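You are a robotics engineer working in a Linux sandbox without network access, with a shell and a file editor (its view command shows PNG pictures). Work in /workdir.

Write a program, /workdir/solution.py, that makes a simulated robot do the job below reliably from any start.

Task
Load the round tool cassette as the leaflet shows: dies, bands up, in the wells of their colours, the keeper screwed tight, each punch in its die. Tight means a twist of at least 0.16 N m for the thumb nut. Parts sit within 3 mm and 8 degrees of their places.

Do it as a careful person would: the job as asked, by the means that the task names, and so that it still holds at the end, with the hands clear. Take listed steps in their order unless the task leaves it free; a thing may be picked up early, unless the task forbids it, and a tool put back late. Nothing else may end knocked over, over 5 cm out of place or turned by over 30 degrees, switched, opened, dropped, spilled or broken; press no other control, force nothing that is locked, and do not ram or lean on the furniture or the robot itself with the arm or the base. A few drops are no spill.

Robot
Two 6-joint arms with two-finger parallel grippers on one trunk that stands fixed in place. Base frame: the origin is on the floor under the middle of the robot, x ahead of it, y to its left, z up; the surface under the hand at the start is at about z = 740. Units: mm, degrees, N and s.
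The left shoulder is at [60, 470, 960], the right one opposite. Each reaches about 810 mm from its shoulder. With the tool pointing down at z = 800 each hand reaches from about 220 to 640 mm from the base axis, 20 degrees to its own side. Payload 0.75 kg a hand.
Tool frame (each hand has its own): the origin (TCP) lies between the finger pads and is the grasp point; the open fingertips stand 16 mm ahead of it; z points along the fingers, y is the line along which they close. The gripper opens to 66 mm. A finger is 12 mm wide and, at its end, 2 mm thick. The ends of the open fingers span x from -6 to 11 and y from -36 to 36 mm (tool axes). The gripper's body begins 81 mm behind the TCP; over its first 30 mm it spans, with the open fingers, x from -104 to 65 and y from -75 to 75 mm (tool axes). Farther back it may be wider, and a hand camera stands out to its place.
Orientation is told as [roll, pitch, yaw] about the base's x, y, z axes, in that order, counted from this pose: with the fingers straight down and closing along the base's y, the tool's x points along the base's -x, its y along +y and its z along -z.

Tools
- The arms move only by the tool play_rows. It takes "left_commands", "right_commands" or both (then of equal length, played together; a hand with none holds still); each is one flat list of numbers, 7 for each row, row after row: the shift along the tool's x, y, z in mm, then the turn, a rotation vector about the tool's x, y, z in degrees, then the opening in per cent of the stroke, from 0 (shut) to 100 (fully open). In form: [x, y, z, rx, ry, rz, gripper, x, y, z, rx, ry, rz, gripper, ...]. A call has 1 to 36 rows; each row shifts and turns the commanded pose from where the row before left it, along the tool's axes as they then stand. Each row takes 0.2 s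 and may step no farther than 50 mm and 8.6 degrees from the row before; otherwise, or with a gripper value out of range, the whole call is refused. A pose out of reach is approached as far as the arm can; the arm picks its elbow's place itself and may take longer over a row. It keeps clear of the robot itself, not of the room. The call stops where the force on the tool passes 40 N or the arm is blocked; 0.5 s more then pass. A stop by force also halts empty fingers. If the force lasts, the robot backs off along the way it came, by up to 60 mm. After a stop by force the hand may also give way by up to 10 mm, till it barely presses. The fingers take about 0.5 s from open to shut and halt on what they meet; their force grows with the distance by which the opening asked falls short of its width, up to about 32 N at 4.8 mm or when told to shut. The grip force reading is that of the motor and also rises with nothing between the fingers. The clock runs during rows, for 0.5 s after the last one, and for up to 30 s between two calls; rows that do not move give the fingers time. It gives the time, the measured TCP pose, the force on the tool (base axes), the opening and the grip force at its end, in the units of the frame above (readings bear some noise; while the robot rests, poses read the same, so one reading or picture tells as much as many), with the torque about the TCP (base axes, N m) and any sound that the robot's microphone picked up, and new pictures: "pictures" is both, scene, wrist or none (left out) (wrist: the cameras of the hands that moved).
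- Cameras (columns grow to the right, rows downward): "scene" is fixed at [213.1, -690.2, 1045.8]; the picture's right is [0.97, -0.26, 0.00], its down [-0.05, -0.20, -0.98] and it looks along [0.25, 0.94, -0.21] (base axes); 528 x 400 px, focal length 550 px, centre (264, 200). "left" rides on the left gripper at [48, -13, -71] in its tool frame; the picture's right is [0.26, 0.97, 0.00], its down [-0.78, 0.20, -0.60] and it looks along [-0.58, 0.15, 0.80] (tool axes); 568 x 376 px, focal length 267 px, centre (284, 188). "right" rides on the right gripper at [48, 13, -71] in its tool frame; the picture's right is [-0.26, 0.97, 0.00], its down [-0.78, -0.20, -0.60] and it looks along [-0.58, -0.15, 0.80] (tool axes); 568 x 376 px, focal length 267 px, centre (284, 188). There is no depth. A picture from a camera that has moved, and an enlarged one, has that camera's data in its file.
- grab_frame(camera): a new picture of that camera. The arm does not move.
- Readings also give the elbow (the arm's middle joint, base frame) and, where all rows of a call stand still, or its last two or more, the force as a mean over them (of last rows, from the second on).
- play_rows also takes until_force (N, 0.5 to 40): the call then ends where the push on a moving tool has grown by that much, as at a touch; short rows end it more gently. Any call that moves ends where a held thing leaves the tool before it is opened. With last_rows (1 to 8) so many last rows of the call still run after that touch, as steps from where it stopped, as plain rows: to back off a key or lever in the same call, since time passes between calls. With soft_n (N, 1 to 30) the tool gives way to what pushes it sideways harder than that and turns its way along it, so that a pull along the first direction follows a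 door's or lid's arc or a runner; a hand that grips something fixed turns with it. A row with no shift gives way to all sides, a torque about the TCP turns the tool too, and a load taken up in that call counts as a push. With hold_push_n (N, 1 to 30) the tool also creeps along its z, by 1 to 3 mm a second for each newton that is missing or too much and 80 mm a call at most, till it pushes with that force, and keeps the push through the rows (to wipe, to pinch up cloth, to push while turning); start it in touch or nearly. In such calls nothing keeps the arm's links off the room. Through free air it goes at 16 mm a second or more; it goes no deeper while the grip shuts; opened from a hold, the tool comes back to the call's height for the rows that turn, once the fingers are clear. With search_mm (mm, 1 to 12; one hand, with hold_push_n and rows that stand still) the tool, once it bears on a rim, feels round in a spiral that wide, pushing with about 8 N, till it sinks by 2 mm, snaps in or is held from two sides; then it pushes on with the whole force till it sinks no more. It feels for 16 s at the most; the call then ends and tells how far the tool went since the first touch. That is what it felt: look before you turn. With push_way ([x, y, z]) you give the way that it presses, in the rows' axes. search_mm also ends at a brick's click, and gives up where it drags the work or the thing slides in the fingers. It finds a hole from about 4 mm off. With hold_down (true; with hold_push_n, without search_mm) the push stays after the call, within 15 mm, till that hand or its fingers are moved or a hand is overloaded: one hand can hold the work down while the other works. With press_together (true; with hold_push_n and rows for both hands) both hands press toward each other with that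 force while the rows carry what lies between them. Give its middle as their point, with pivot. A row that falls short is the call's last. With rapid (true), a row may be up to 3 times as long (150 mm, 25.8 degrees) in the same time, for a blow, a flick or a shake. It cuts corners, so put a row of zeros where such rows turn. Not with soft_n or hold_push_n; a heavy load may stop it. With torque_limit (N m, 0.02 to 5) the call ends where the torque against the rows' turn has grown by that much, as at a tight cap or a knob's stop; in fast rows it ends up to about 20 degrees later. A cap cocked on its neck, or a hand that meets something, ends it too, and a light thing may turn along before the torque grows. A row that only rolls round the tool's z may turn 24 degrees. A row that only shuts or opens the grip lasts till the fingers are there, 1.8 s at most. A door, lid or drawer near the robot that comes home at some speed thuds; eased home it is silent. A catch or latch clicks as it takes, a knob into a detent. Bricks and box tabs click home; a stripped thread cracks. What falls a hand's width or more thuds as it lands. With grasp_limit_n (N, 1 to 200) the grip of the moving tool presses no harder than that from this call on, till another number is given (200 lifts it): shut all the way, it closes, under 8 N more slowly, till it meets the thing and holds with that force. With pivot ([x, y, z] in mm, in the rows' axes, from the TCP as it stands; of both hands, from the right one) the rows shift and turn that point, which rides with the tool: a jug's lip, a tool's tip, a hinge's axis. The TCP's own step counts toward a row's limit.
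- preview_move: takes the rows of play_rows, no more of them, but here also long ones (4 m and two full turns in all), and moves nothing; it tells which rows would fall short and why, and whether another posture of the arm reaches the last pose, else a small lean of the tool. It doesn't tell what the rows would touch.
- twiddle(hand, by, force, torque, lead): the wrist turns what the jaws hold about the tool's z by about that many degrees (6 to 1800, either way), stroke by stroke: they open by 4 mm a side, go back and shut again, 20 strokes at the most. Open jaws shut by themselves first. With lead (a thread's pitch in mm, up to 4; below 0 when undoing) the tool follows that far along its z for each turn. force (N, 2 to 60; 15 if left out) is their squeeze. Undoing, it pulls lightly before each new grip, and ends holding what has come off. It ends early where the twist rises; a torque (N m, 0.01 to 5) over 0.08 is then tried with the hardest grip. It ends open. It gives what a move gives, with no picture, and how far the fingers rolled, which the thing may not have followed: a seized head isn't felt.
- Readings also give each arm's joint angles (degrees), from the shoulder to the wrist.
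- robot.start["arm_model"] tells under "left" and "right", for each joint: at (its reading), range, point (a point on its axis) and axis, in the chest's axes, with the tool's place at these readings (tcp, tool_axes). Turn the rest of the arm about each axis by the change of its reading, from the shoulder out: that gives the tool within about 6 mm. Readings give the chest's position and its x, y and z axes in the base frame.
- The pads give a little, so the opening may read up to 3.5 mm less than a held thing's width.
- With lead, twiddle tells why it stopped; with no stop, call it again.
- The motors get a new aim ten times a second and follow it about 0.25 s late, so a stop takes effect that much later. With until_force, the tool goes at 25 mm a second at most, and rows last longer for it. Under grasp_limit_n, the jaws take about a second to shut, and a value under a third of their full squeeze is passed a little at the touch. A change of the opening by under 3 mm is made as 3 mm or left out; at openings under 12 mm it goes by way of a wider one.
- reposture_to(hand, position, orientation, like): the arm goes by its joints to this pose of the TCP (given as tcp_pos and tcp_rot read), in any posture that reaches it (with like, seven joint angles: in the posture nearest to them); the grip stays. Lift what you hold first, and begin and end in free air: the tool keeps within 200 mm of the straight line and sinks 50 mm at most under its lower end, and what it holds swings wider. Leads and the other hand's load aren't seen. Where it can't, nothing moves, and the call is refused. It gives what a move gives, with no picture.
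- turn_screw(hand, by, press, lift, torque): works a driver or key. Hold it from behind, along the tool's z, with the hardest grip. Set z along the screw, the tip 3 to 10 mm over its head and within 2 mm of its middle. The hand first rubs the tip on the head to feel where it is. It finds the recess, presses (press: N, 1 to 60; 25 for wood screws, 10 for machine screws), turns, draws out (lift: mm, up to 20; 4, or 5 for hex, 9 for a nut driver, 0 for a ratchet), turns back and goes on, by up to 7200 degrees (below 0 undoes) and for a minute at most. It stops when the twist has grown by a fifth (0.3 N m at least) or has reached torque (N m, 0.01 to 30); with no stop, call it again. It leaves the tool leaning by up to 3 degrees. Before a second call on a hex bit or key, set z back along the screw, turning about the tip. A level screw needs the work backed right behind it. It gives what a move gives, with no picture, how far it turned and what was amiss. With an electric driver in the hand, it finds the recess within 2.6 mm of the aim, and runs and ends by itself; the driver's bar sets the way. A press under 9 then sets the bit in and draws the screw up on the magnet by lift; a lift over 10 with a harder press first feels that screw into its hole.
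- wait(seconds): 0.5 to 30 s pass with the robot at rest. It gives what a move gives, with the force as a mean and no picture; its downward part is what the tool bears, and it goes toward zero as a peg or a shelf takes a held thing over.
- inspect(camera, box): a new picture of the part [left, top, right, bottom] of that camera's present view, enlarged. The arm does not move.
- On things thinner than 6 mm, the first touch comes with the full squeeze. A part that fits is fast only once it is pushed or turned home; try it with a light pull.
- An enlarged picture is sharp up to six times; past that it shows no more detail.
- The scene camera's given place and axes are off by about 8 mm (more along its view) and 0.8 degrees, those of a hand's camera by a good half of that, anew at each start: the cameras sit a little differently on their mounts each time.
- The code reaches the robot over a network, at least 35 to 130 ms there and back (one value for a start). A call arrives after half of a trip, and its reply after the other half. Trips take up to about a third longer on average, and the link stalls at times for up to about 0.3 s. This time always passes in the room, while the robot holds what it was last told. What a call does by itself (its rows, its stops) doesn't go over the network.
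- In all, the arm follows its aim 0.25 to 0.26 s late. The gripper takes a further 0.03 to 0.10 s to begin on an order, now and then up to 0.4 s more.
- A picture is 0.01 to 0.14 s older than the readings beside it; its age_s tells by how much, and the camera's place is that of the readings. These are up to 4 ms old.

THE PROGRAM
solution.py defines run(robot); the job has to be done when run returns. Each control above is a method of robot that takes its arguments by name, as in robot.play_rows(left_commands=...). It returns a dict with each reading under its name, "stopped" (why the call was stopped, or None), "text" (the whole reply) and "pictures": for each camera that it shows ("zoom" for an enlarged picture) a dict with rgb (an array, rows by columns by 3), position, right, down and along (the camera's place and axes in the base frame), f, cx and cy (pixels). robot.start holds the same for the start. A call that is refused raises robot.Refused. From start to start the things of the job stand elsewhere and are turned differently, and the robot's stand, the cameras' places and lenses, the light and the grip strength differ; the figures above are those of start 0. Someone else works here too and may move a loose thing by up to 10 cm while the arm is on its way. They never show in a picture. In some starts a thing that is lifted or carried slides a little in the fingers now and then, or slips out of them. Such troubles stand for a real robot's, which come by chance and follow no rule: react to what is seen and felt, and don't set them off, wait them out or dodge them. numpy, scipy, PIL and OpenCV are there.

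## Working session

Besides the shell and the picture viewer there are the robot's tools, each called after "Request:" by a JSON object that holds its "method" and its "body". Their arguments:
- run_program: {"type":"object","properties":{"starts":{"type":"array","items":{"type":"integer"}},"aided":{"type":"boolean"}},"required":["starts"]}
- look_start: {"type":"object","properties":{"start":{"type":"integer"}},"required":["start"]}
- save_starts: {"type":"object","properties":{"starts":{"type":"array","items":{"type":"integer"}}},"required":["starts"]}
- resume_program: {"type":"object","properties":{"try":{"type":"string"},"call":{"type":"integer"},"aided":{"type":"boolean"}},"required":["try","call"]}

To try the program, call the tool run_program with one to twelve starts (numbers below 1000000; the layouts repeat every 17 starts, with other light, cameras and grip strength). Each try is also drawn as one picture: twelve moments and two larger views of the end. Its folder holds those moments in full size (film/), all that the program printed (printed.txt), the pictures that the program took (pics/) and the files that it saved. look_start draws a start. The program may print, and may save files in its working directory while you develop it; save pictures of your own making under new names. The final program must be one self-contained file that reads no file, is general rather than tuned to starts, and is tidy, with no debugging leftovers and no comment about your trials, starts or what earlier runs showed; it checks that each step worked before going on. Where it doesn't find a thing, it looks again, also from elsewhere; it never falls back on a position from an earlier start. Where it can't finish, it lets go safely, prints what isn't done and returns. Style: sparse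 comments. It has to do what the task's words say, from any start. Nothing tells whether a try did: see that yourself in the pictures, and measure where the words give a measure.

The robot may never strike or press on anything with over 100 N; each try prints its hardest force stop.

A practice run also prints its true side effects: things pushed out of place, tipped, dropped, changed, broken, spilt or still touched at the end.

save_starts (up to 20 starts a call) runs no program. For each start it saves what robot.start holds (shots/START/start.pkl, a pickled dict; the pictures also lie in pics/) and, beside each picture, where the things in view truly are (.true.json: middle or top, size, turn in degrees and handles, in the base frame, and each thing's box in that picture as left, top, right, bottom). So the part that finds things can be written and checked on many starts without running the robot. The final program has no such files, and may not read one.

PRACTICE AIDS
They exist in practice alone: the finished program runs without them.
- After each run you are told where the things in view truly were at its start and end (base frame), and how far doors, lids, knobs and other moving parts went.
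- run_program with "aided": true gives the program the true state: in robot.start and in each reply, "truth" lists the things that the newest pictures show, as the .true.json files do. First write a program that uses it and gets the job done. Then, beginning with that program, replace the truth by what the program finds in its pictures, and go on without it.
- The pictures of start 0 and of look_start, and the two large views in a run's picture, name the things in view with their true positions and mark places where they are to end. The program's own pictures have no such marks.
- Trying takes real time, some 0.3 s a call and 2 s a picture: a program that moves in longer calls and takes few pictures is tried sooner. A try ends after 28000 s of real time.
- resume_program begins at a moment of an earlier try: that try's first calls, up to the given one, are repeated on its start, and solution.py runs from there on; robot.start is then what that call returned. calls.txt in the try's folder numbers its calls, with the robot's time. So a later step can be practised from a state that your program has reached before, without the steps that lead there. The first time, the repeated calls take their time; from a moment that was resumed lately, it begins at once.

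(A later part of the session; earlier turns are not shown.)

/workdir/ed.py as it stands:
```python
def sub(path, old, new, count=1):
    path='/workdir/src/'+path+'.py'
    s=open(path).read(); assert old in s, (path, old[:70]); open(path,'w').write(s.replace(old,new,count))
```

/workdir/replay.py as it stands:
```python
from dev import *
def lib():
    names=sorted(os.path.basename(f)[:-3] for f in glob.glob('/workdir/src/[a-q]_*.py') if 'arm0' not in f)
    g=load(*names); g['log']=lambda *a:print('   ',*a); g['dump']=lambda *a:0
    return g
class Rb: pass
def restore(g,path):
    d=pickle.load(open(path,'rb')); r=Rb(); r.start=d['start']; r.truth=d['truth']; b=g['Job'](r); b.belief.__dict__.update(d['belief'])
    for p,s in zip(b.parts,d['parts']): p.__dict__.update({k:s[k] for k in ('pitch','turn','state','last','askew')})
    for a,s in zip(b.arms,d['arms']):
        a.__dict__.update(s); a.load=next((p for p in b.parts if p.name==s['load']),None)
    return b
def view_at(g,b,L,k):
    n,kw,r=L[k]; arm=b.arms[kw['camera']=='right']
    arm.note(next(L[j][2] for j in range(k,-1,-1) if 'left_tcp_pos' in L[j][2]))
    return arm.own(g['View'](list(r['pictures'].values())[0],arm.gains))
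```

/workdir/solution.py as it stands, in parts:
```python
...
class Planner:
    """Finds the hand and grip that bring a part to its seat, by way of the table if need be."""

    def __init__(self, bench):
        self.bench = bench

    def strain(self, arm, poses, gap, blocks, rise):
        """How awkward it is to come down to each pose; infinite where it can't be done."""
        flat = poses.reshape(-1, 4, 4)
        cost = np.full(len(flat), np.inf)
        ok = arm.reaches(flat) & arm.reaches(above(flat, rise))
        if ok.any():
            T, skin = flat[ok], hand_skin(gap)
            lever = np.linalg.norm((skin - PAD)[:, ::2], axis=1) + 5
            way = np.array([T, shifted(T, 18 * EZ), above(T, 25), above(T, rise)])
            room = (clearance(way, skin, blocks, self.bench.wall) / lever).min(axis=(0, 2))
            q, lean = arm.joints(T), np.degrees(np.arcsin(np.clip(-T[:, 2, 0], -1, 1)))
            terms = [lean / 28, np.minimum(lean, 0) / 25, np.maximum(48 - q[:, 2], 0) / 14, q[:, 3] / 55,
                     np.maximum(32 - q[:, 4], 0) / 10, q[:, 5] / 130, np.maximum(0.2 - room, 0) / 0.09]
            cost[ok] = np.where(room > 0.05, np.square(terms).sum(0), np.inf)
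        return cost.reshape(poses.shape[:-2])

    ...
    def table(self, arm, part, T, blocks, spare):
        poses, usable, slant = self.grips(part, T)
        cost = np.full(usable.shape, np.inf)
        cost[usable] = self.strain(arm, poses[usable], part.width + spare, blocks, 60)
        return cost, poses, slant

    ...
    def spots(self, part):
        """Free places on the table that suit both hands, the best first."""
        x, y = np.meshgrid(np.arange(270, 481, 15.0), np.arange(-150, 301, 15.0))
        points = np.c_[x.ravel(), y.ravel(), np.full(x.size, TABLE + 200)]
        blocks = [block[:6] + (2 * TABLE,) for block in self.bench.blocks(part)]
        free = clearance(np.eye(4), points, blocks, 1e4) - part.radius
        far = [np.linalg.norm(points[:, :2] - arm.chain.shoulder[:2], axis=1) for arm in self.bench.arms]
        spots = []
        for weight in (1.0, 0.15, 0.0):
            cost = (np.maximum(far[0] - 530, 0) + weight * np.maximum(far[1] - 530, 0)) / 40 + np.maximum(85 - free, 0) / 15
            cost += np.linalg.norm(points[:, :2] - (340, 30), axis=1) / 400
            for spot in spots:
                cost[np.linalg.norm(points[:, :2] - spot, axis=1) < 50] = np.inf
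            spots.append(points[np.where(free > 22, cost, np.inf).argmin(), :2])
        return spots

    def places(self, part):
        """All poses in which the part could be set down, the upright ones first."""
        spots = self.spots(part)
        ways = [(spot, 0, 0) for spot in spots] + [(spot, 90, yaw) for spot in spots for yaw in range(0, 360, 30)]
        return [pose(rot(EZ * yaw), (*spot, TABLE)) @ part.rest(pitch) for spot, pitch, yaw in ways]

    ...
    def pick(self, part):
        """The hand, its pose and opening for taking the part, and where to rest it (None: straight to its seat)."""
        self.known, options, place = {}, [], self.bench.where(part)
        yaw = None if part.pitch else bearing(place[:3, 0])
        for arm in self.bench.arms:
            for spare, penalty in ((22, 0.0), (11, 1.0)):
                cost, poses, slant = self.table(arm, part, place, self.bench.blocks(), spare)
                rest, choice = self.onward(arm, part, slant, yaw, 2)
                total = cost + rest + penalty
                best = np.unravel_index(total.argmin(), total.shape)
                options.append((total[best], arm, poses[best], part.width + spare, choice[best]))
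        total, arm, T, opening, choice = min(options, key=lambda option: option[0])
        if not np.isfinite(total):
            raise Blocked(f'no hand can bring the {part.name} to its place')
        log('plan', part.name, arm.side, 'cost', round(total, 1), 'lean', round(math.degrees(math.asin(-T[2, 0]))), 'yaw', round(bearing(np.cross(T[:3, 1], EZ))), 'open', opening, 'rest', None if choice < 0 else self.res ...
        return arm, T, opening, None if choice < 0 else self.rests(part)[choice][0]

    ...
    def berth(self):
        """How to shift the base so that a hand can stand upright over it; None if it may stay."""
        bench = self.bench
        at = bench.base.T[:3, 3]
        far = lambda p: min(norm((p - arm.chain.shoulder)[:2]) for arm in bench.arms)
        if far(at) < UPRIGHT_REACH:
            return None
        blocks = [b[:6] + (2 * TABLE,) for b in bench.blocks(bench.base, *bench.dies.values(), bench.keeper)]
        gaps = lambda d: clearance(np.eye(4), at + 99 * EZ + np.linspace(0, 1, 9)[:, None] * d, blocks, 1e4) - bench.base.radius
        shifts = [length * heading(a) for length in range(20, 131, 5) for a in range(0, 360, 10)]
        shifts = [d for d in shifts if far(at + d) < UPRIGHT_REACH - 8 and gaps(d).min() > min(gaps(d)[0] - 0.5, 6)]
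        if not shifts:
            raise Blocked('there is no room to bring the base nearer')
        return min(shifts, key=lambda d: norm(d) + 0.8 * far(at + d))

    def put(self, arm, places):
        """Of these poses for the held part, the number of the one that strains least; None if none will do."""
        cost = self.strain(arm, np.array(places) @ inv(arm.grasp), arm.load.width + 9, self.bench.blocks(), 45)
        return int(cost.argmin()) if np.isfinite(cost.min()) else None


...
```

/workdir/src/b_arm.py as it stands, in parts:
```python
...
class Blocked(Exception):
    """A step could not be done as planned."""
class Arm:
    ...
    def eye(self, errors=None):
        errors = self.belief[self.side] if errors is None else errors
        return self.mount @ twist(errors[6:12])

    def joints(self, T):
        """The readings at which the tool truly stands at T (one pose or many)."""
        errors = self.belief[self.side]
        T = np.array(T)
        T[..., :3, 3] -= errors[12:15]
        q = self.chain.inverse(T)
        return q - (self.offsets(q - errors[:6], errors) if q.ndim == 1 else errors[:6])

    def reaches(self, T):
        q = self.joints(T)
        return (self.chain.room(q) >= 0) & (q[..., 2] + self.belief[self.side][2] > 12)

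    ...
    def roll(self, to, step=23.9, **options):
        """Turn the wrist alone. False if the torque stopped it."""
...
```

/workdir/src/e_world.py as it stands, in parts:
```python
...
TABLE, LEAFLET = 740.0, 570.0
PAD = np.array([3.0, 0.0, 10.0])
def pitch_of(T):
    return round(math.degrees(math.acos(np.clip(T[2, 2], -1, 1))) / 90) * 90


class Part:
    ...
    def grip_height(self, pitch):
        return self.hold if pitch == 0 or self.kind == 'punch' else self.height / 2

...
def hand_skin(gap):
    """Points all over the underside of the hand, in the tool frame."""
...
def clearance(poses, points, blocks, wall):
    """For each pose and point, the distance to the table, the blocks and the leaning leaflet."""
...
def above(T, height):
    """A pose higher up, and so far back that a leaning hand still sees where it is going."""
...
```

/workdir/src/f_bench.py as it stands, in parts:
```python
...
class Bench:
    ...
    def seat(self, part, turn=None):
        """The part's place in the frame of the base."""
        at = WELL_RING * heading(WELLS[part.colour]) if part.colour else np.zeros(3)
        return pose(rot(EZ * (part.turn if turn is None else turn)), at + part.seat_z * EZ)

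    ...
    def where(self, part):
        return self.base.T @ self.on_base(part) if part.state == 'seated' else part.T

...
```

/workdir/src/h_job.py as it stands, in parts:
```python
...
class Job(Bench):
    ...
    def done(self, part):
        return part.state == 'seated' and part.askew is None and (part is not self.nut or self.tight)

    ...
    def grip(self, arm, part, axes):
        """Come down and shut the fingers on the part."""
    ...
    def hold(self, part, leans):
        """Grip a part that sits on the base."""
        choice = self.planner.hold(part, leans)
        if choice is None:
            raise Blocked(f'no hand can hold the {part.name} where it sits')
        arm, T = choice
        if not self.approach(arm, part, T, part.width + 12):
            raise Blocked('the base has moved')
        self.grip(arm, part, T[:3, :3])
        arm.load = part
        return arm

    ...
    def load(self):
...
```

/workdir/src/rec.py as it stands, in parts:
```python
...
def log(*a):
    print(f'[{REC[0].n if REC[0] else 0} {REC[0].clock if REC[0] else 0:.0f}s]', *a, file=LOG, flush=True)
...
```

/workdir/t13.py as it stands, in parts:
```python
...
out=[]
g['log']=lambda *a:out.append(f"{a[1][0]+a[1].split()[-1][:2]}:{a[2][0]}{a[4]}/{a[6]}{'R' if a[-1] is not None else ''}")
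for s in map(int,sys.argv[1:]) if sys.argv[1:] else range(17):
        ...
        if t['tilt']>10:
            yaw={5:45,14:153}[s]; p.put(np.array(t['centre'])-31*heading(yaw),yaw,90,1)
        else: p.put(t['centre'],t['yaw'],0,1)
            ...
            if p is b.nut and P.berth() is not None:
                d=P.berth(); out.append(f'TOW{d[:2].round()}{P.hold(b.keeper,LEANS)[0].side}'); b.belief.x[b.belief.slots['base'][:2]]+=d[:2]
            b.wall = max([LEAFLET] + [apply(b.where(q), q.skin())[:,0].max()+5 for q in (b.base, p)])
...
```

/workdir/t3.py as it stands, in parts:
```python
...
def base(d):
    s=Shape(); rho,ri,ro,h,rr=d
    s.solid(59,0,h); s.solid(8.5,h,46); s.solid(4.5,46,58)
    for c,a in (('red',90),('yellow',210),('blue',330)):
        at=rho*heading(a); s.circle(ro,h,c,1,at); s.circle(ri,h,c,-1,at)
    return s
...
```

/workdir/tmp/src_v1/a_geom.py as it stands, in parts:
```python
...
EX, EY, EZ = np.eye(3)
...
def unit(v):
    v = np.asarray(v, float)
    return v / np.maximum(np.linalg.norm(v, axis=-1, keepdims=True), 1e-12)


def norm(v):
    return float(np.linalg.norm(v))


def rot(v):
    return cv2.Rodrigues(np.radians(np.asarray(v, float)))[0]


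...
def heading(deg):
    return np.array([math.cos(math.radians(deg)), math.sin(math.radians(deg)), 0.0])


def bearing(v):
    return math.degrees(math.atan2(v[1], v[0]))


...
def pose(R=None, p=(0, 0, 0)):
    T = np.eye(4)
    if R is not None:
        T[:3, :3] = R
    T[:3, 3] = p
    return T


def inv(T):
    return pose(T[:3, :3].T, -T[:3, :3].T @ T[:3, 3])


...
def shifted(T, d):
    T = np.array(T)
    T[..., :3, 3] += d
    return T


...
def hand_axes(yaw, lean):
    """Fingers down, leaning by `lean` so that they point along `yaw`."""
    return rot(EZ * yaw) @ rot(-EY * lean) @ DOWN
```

```bash
cd /workdir && python3 - <<'E'
from t10 import truth
import numpy as np, json, glob
names=set()
for s in range(17):
    things={}
    for f in glob.glob(f'shots/{s}/pics/*.true.json'):
        for t in json.load(open(f))['things']: things[(t['name'],tuple(t['centre']))]=t
    job=[t for t in things.values() if t['name'].endswith(('die','punch','nut','keeper disc','cassette base')) and t['centre'][1]>-300 and t['size'][2] in (26,62,16,17,58,18) ]
    other=[t for t in things.values() if t not in job and t['name'] not in ('leaflet','punch stand')]
    names|={(t['name'],tuple(t['size'])) for t in other}
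    d=sorted((round(np.hypot(*(np.array(a['centre'])-b['centre'])[:2])-a['size'][0]/2),a['name'],b['name'],a['centre'][:2],b['centre'][:2]) for a in job for b in other)
    print(s,d[0] if d else None, [(t['centre'][:2],t['yaw']) for t in things.values() if t['name']=='leaflet'][:1])
print(names)
E
```

```text
0 (116, 'blue piercing punch', 'carbide segment', [492.0, -163.0], [475.0, -287.0]) []
1 (149, 'thumb nut', 'carbide segment', [302.0, -129.0], [345.0, -287.0]) [([695.0, 188.0], -92.0)]
2 (152, 'blue piercing punch', 'carbide segment', [380.0, -129.0], [410.0, -287.0]) [([710.0, 21.0], -92.0)]
3 (96, 'red upsetting punch', 'carbide segment', [505.0, -184.0], [525.0, -287.0]) []
4 (147, 'yellow hexagon punch', 'carbide segment', [518.0, -137.0], [475.0, -287.0]) [([729.0, 129.0], -87.0)]
5 (128, 'keeper disc', 'carbide segment', [366.0, -212.0], [395.0, -387.0]) []
6 (124, 'blue piercing punch', 'carbide segment', [446.0, -205.0], [460.0, -337.0]) []
7 (171, 'blue piercing punch', 'carbide segment', [257.0, -130.0], [345.0, -287.0]) []
8 (149, 'keeper disc', 'carbide segment', [353.0, -139.0], [345.0, -337.0]) [([709.0, 95.0], -79.0)]
9 (190, 'keeper disc', 'thumb nut', [311.0, -214.0], [511.0, -345.0]) []
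10 (123, 'keeper disc', 'carbide segment', [349.0, -121.0], [395.0, -287.0]) []
11 (273, 'red upsetting punch', 'carbide segment', [495.0, -57.0], [460.0, -337.0]) []
12 (125, 'keeper disc', 'carbide segment', [306.0, -117.0], [345.0, -287.0]) [([760.0, 142.0], -92.0)]
13 (131, 'red upsetting punch', 'carbide segment', [565.0, -253.0], [525.0, -387.0]) []
14 (125, 'thumb nut', 'carbide segment', [454.0, -249.0], [475.0, -387.0]) []
15 (90, 'keeper disc', 'carbide segment', [383.0, -251.0], [410.0, -387.0]) []
16 (102, 'yellow hexagon punch', 'carbide segment', [527.0, -226.0], [525.0, -337.0]) []
{('thumb nut', (30.0, 30.0, 16.0)), ('carbide segment', (12.0, 21.0, 28.0))}
```

```bash
cd /workdir && python3 - <<'E'
import numpy as np, json, glob
for s in range(17):
    things={}
    for f in glob.glob(f'shots/{s}/pics/*.true.json'):
        for t in json.load(open(f))['things']: things[(t['name'],tuple(t['centre']))]=t
    g=lambda k:[tuple(int(v) for v in t['centre'][:2]) for t in things.values() if t['name'].endswith(k)]
    print(s,'base',g('cassette base'),'nut',g('nut'),'keeper',g('keeper disc'),'dies',g(' die'),'segy',sorted({p[1] for p in g('segment')}))
E
```

```text
0 base [(383, 162)] nut [(580, -153)] keeper [(351, -77)] dies [(601, 350), (434, 295), (502, 150)] segy [-345, -287]
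1 base [(362, 151)] nut [(302, -129)] keeper [(318, -23)] dies [(466, 304), (441, -35), (370, 398)] segy [-345, -287]
2 base [(433, 126)] nut [(482, 249)] keeper [(379, -26)] dies [(314, 355), (341, 249), (402, 301)] segy [-345, -287]
3 base [(484, 333)] nut [(559, 148)] keeper [(452, 5)] dies [(301, 233), (336, 141), (486, 127)] segy [-345, -287]
4 base [(401, 104)] nut [(334, 247)] keeper [(356, -49)] dies [(529, 75), (283, 75), (479, 358)] segy [-345, -287]
5 base [(490, 58)] nut [(333, 24)] keeper [(366, -212)] dies [(403, 274), (547, 220), (321, 139)] segy [-445, -387]
6 base [(475, 77)] nut [(320, 15)] keeper [(405, -76)] dies [(576, 152), (293, 303), (576, 73)] segy [-395, -337]
7 base [(378, 126)] nut [(286, -7)] keeper [(392, -38)] dies [(318, 356), (396, 297), (503, 328)] segy [-345, -287]
8 base [(383, 29)] nut [(257, -57)] keeper [(353, -139)] dies [(511, 175), (519, 271), (349, 282)] segy [-395, -337]
9 base [(350, -37)] nut [(511, -345)] keeper [(311, -214)] dies [(511, 141), (576, 137), (516, 10)] segy []
10 base [(349, 143)] nut [(456, -18)] keeper [(349, -121)] dies [(416, 282), (499, 262), (520, 109)] segy [-345, -287]
11 base [(443, 100)] nut [(420, -26)] keeper [(590, 94)] dies [(436, 248), (329, 236), (509, 260)] segy [-395, -337]
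12 base [(521, 158)] nut [(376, 78)] keeper [(306, -117)] dies [(481, 354), (389, 182), (279, 145)] segy [-345, -287]
13 base [(555, 68)] nut [(372, 202)] keeper [(366, -192)] dies [(406, 63), (290, 74), (350, 300)] segy [-445, -387]
14 base [(430, 64)] nut [(454, -249)] keeper [(344, -105)] dies [(303, 124), (549, 212), (606, 46)] segy [-445, -387]
15 base [(370, 25)] nut [(577, -178)] keeper [(383, -251)] dies [(290, 220), (516, 46), (516, 284)] segy [-445, -387]
16 base [(361, 120)] nut [(408, -1)] keeper [(615, 64)] dies [(512, 88), (301, 263), (486, 280)] segy [-395, -337]
```

```bash
cd /workdir && rm -rf tmp/src_v2 && cp -r src tmp/src_v2 && cat > src/g_plan.py <<'E'
# ---------------------------------------------------------------- choosing grips

# a grip is told by its slant against the part's axis and its yaw about that axis
SLANTS, YAWS = np.arange(-180, 180, 5), np.arange(-180, 180, 10)
GRIP_AXES = np.array([[hand_axes(yaw, slant) for yaw in YAWS] for slant in SLANTS])
UPRIGHT_REACH = 578.0


class Planner:
    """Finds the hand and grip that bring a part to its seat, by way of the table if need be."""

    def __init__(self, bench):
        self.bench, self.known = bench, {}

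    def strain(self, arm, poses, gap, blocks, rise):
        """How awkward it is to come down to each pose; infinite where it can't be done."""
        flat = poses.reshape(-1, 4, 4)
        cost = np.full(len(flat), np.inf)
        ok = (flat[:, 2, 2] < -0.45) & (flat[:, 2, 0] < 0.8) & (np.abs(flat[:, 2, 1]) < 0.3)
        ok[ok] = arm.reaches(flat[ok]) & arm.reaches(above(flat[ok], rise))
        if ok.any():
            T, skin = flat[ok], hand_skin(gap)
            lever = np.linalg.norm((skin - PAD)[:, ::2], axis=1) + 5
            way = np.array([T, shifted(T, 18 * EZ), above(T, 25), above(T, rise)])
            room = (clearance(way, skin, blocks, self.bench.wall) / lever).min(axis=(0, 2))
            q, lean = arm.joints(T), np.degrees(np.arcsin(np.clip(-T[:, 2, 0], -1, 1)))
            terms = [lean / 28, np.minimum(lean, 0) / 25, T[:, 2, 1] / 0.1, np.maximum(48 - q[:, 2], 0) / 14, q[:, 3] / 55,
                     np.maximum(32 - q[:, 4], 0) / 10, q[:, 5] / 130, np.maximum(0.2 - room, 0) / 0.09]
            cost[ok] = np.where(room > 0.05, np.square(terms).sum(0), np.inf)
        return cost.reshape(poses.shape[:-2])

    def grips(self, part, T, height):
        """The tool's pose for each grip on the part at T, taken at this height along its axis."""
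        poses = np.zeros(GRIP_AXES.shape[:2] + (4, 4))
        poses[..., :3, :3], poses[..., 3, 3] = GRIP_AXES, 1
        poses[..., :3, 3] = height * EZ - GRIP_AXES @ part.pad
        return T @ poses

    def seating(self, arm, part, height):
        """The strain of seating the part, for each grip."""
        bench = self.bench
        T = shifted(bench.base.T @ bench.seat(part, 0.0), part.drop * EZ)
        cost = 1.5 * self.strain(arm, self.grips(part, T, height), part.width + 9, bench.blocks(part), 60)
        if part is bench.nut:
            cost[SLANTS != 0] = np.inf
        if part.period:
            cost = np.maximum(cost, np.maximum(np.roll(cost, 1, 1), np.roll(cost, -1, 1)) - 1)
        cost = np.min([np.roll(cost, k, 1) for k in range(0, 36, int(part.period or 10) // 10)], axis=0)
        return cost.max(1, keepdims=True) if part.kind == 'punch' else cost

    def spots(self, part):
        """Free places on the table that suit both hands, the best first."""
        x, y = np.meshgrid(np.arange(270, 481, 15.0), np.arange(-150, 301, 15.0))
        points = np.c_[x.ravel(), y.ravel(), np.full(x.size, TABLE + 200)]
        blocks = [block[:6] + (2 * TABLE,) for block in self.bench.blocks(part)]
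        free = clearance(np.eye(4), points, blocks, 1e4) - part.radius
        far = [np.linalg.norm(points[:, :2] - arm.chain.shoulder[:2], axis=1) for arm in self.bench.arms]
        spots = []
        for weight in (1.0, 0.15, 0.0):
            cost = (np.maximum(far[0] - 530, 0) + weight * np.maximum(far[1] - 530, 0)) / 40 + np.maximum(85 - free, 0) / 15
            cost += np.linalg.norm(points[:, :2] - (340, 30), axis=1) / 400
            for spot in spots:
                cost[np.linalg.norm(points[:, :2] - spot, axis=1) < 50] = np.inf
            spots.append(points[np.where(free > 22, cost, np.inf).argmin(), :2])
        return spots

    def places(self, part):
        """All poses in which the part could be set down, the upright ones first."""
        spots = self.spots(part)
        ways = [(spot, 0, 0) for spot in spots] + [(spot, 90, yaw) for spot in spots for yaw in range(0, 360, 30)]
        return [pose(rot(EZ * yaw), (*spot, TABLE)) @ part.rest(pitch) for spot, pitch, yaw in ways]

    def resting(self, arm, part, n, height):
        """The least strain of each slant with the part in its n-th place on the table."""
        key = 'resting', arm.side, n, height
        if key not in self.known:
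            grips = self.grips(part, self.known['places'][n], height)
            self.known[key] = self.strain(arm, grips, part.width + 16, self.bench.blocks(part), 60).min(1, keepdims=True)
        return self.known[key]

    def onward(self, arm, part, height, hops):
        """For each grip: the least strain still to come, and the number of the place to rest the part in, if any."""
        key = 'onward', arm.side, height, hops
        if key not in self.known:
            best = self.seating(arm, part, height) + 0 * YAWS
            choice = np.full(best.shape, -1)
            for n, T in enumerate(self.known['places'] if hops else ()):
                again = part.grip_height(T)
                after = min((self.resting(other, part, n, again) + self.onward(other, part, again, hops - 1)[0]).min()
                            for other in self.bench.arms)
                total = self.resting(arm, part, n, height) + part.relay_cost + after
                best, choice = np.minimum(best, total), np.where(total < best, n, choice)
            self.known[key] = best, choice
        return self.known[key]

    def pick(self, part):
        """The hand, its pose and opening for taking the part, and where to rest it (None: straight to its seat)."""
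        place, options = self.bench.where(part), []
        places = self.places(part)[:15 if pitch_of(place) else 3]
        self.known, height = {'places': places}, part.grip_height(place)
        grips = self.grips(part, place, height)
        for arm in self.bench.arms:
            rest, choice = self.onward(arm, part, height, 2)
            for spare, penalty in ((22, 0.0), (11, 1.0)):
                total = self.strain(arm, grips, part.width + spare, self.bench.blocks(), 60) + rest + penalty
                best = np.unravel_index(total.argmin(), total.shape)
                options.append((total[best], arm, grips[best], part.width + spare, choice[best]))
        total, arm, T, opening, choice = min(options, key=lambda option: option[0])
        if not np.isfinite(total):
            raise Blocked(f'no hand can bring the {part.name} to its place')
        log('plan', part.name, arm.side, 'cost', round(total, 1), 'lean', round(math.degrees(math.asin(-T[2, 0]))), 'yaw', round(bearing(np.cross(T[:3, 1], EZ))), 'open', opening, 'rest', None if choice < 0 else (places[choice][:3, 3], pitch_of(places[choice])))
        return arm, T, opening, None if choice < 0 else places[choice]

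    def hold(self, part, slant):
        """The hand and its pose for a grip, up to this slant, on a part that stays where it sits."""
        grips = self.grips(part, self.bench.base.T @ self.bench.seat(part), part.hold)[np.abs(SLANTS) <= slant]
        costs = [self.strain(arm, grips, part.width + 12, self.bench.blocks(), 60) for arm in self.bench.arms]
        if not np.isfinite(np.min(costs)):
            raise Blocked(f'no hand can hold the {part.name} where it sits')
        side, *best = np.unravel_index(np.argmin(costs), np.shape(costs))
        return self.bench.arms[side], grips[tuple(best)]

    def berth(self):
        """How to shift the base so that a hand can stand upright over it; None if it may stay."""
        bench = self.bench
        at = bench.base.T[:3, 3]
        far = lambda p: min(norm((p - arm.chain.shoulder)[:2]) for arm in bench.arms)
        if far(at) < UPRIGHT_REACH:
            return None
        blocks = [b[:6] + (2 * TABLE,) for b in bench.blocks(bench.base, *bench.dies.values(), bench.keeper)]
        gaps = lambda d: clearance(np.eye(4), at + 99 * EZ + np.linspace(0, 1, 9)[:, None] * d, blocks, 1e4) - bench.base.radius
        shifts = [length * heading(a) for length in range(20, 131, 5) for a in range(0, 360, 10)]
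        shifts = [d for d in shifts if far(at + d) < UPRIGHT_REACH - 8 and gaps(d).min() > min(gaps(d)[0] - 0.5, 6)]
        if not shifts:
            raise Blocked('there is no room to bring the base nearer')
        return min(shifts, key=lambda d: norm(d) + 0.8 * far(at + d))

    def put(self, arm, places):
        """Of these poses for the held part, the number of the one that strains least; None if none will do."""
        cost = self.strain(arm, np.array(places) @ inv(arm.grasp), arm.load.width + 9, self.bench.blocks(), 45)
        return int(cost.argmin()) if np.isfinite(cost.min()) else None


E
python3 - <<'E'
from ed import sub
sub('e_world','''    SIZES = {'base': (60.0, 58.0, 52.0, 8.0, 0.0, 0.0), 'die': (17.0, 26.0, 22.0, 34.0, 6.0, 18.0),
             'keeper': (49.0, 17.0, 14.5, 26.0, 32.0, 46.0), 'nut': (15.0, 16.0, 11.0, 30.0, 49.0, 58.0),''',
'''    SIZES = {'base': (60.0, 58.0, 52.0, 8.0, 0.0, 0.0), 'die': (17.0, 26.0, 17.5, 34.0, 6.0, 18.0),
             'keeper': (49.0, 17.0, 13.0, 26.0, 32.0, 46.0), 'nut': (15.0, 16.0, 8.0, 30.0, 49.0, 58.0),''')
sub('e_world','''        self.relay_cost = 6.0 if kind == 'punch' else 2.5
''','''        self.relay_cost = 6.0 if kind == 'punch' else 2.5
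        # how far it may be left to sink into its seat by itself
        self.drop = 4.5 if kind == 'die' else 0.0
''')
sub('e_world','''    def grip_height(self, pitch):
        return self.hold if pitch == 0 or self.kind == 'punch' else self.height / 2
''','''    def grip_height(self, T):
        return self.hold if pitch_of(T) == 0 else self.height / 2
''')
sub('e_world','''    z = T[..., :3, 2]
    lean = np.arcsin(np.clip(-T[..., 2, 0], -1, 1))
    T = np.array(T)
    T[..., :3, 3] += height * (EZ - unit(z * (1, 1, 0)) * np.tan(np.maximum(lean - 0.25, 0))[..., None])
    return T
''','''    y = T[..., :3, 1]
    ahead = unit(np.cross(y, EZ))
    lean = np.arcsin(np.clip(-T[..., 2, 0], -1, 1))
    return shifted(T, height * (np.cross(ahead, y) - ahead * np.tan(np.maximum(lean - 0.25, 0))[..., None]))
''')
E
sed -i 's/P.hold(b.keeper,LEANS)/P.hold(b.keeper,50)/; s/yaw={5:45,14:153}/yaw={5:48,14:151}/' t13.py
sed -i "s/{'R' if a\[-1\] is not None else ''}/{'R%d'%a[-1][1] if a[-1] is not None else ''}/" t13.py
python3 t13.py
```

```text
0 rdi:l2.1/-10 ydi:l0.0/0 bdi:l0.3/5 kke:l2.2/15 nnu:r5.4/-15R0 ypu:l1.9/15 rpu:l0.0/0 bpu:r4.7/30 9.0
1 rdi:l0.1/0 ydi:l2.9/15 bdi:l0.0/0 kke:l0.0/0 nnu:r2.5/0R0 ypu:l0.4/5 rpu:r6.1/0R0 bpu:l0.4/10 10.8
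2 rdi:l0.2/0 ydi:l0.0/0 bdi:l0.2/0 kke:l0.7/10 nnu:l0.0/0 ypu:l2.4/20 rpu:l1.0/15 bpu:r4.5/30 8.3
3 rdi:l0.3/0 ydi:l0.1/0 bdi:l0.1/0 kke:l1.6/10 nnu:l4.8/-15R0 ypu:l0.4/0 rpu:r6.2/0R0 bpu:r6.1/0R0 6.6
4 rdi:l1.2/15 ydi:l0.0/0 bdi:l0.1/0 kke:l1.1/10 nnu:l0.0/0 ypu:r6.2/5R0 rpu:l1.3/15 bpu:l1.0/-5 9.2
5 rdi:l2.5/15 ydi:l1.9/20 bdi:r2.9/25 kke:r3.8/0R0 TOW[-23.  19.]left nnu:l0.5/0 ypu:r31.2/40R90 rpu:l6.0/35 bpu:l0.6/10 8.6
6 rdi:l2.9/20 ydi:l0.1/0 bdi:l3.1/25 kke:l3.7/20 nnu:l0.9/0 ypu:l0.1/0 rpu:l1.2/15 bpu:r3.3/25 7.3
7 rdi:l0.1/0 ydi:l0.0/0 bdi:l0.3/0 kke:l1.2/10 nnu:l0.0/0 ypu:l0.7/10 rpu:l0.1/5 bpu:l2.3/20 8.2
8 rdi:l0.2/0 ydi:l0.5/5 bdi:l0.2/0 kke:r0.9/10 nnu:l0.1/0 ypu:r5.0/20 rpu:l0.1/0 bpu:r1.5/20 7.8
9 rdi:l0.3/0 ydi:l2.8/25 bdi:l4.3/20 kke:r0.0/0 nnu:r0.2/0 ypu:l7.0/0R0 rpu:r5.8/30 bpu:l1.1/15 8.1
10 rdi:l0.1/0 ydi:l0.3/5 bdi:l0.4/10 kke:r2.5/0R0 nnu:r4.2/5R0 ypu:l5.7/30 rpu:l1.9/15 bpu:l0.1/5 7.7
11 rdi:l0.1/0 ydi:l0.3/0 bdi:l0.1/0 kke:l4.6/20 nnu:r4.4/5R0 ypu:r11.4/35R0 rpu:r3.1/25 bpu:l0.0/0 7.7
12 rdi:l0.4/5 ydi:l1.3/-5 bdi:l0.0/0 kke:r2.6/0R0 nnu:l0.1/0 ypu:l2.0/10 rpu:l0.4/10 bpu:r7.4/20R0 7.5
13 rdi:l1.4/20 ydi:l4.6/30 bdi:l2.5/15 kke:r4.6/0R0 TOW[-54.  45.]left nnu:l0.6/0 ypu:l3.6/20 rpu:r7.4/20R0 bpu:r6.1/0R0 10.7
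14 rdi:l0.1/0 ydi:l2.3/20 bdi:l8.6/35 kke:r2.5/0R0 nnu:r2.5/0R0 ypu:r7.7/20R0 rpu:l2.2/20 bpu:r16.2/-30R0 9.4
15 rdi:l0.3/5 ydi:l2.0/15 bdi:l0.1/0 kke:r0.7/5 nnu:r10.0/-25R0 ypu:r4.6/25 rpu:r1.5/20 bpu:r0.9/10 9.6
16 rdi:l0.9/10 ydi:l0.0/0 bdi:l0.0/0 kke:l9.3/30 nnu:l1.9/0 ypu:r6.3/0R0 rpu:r1.7/20 bpu:r6.5/35 8.9
```

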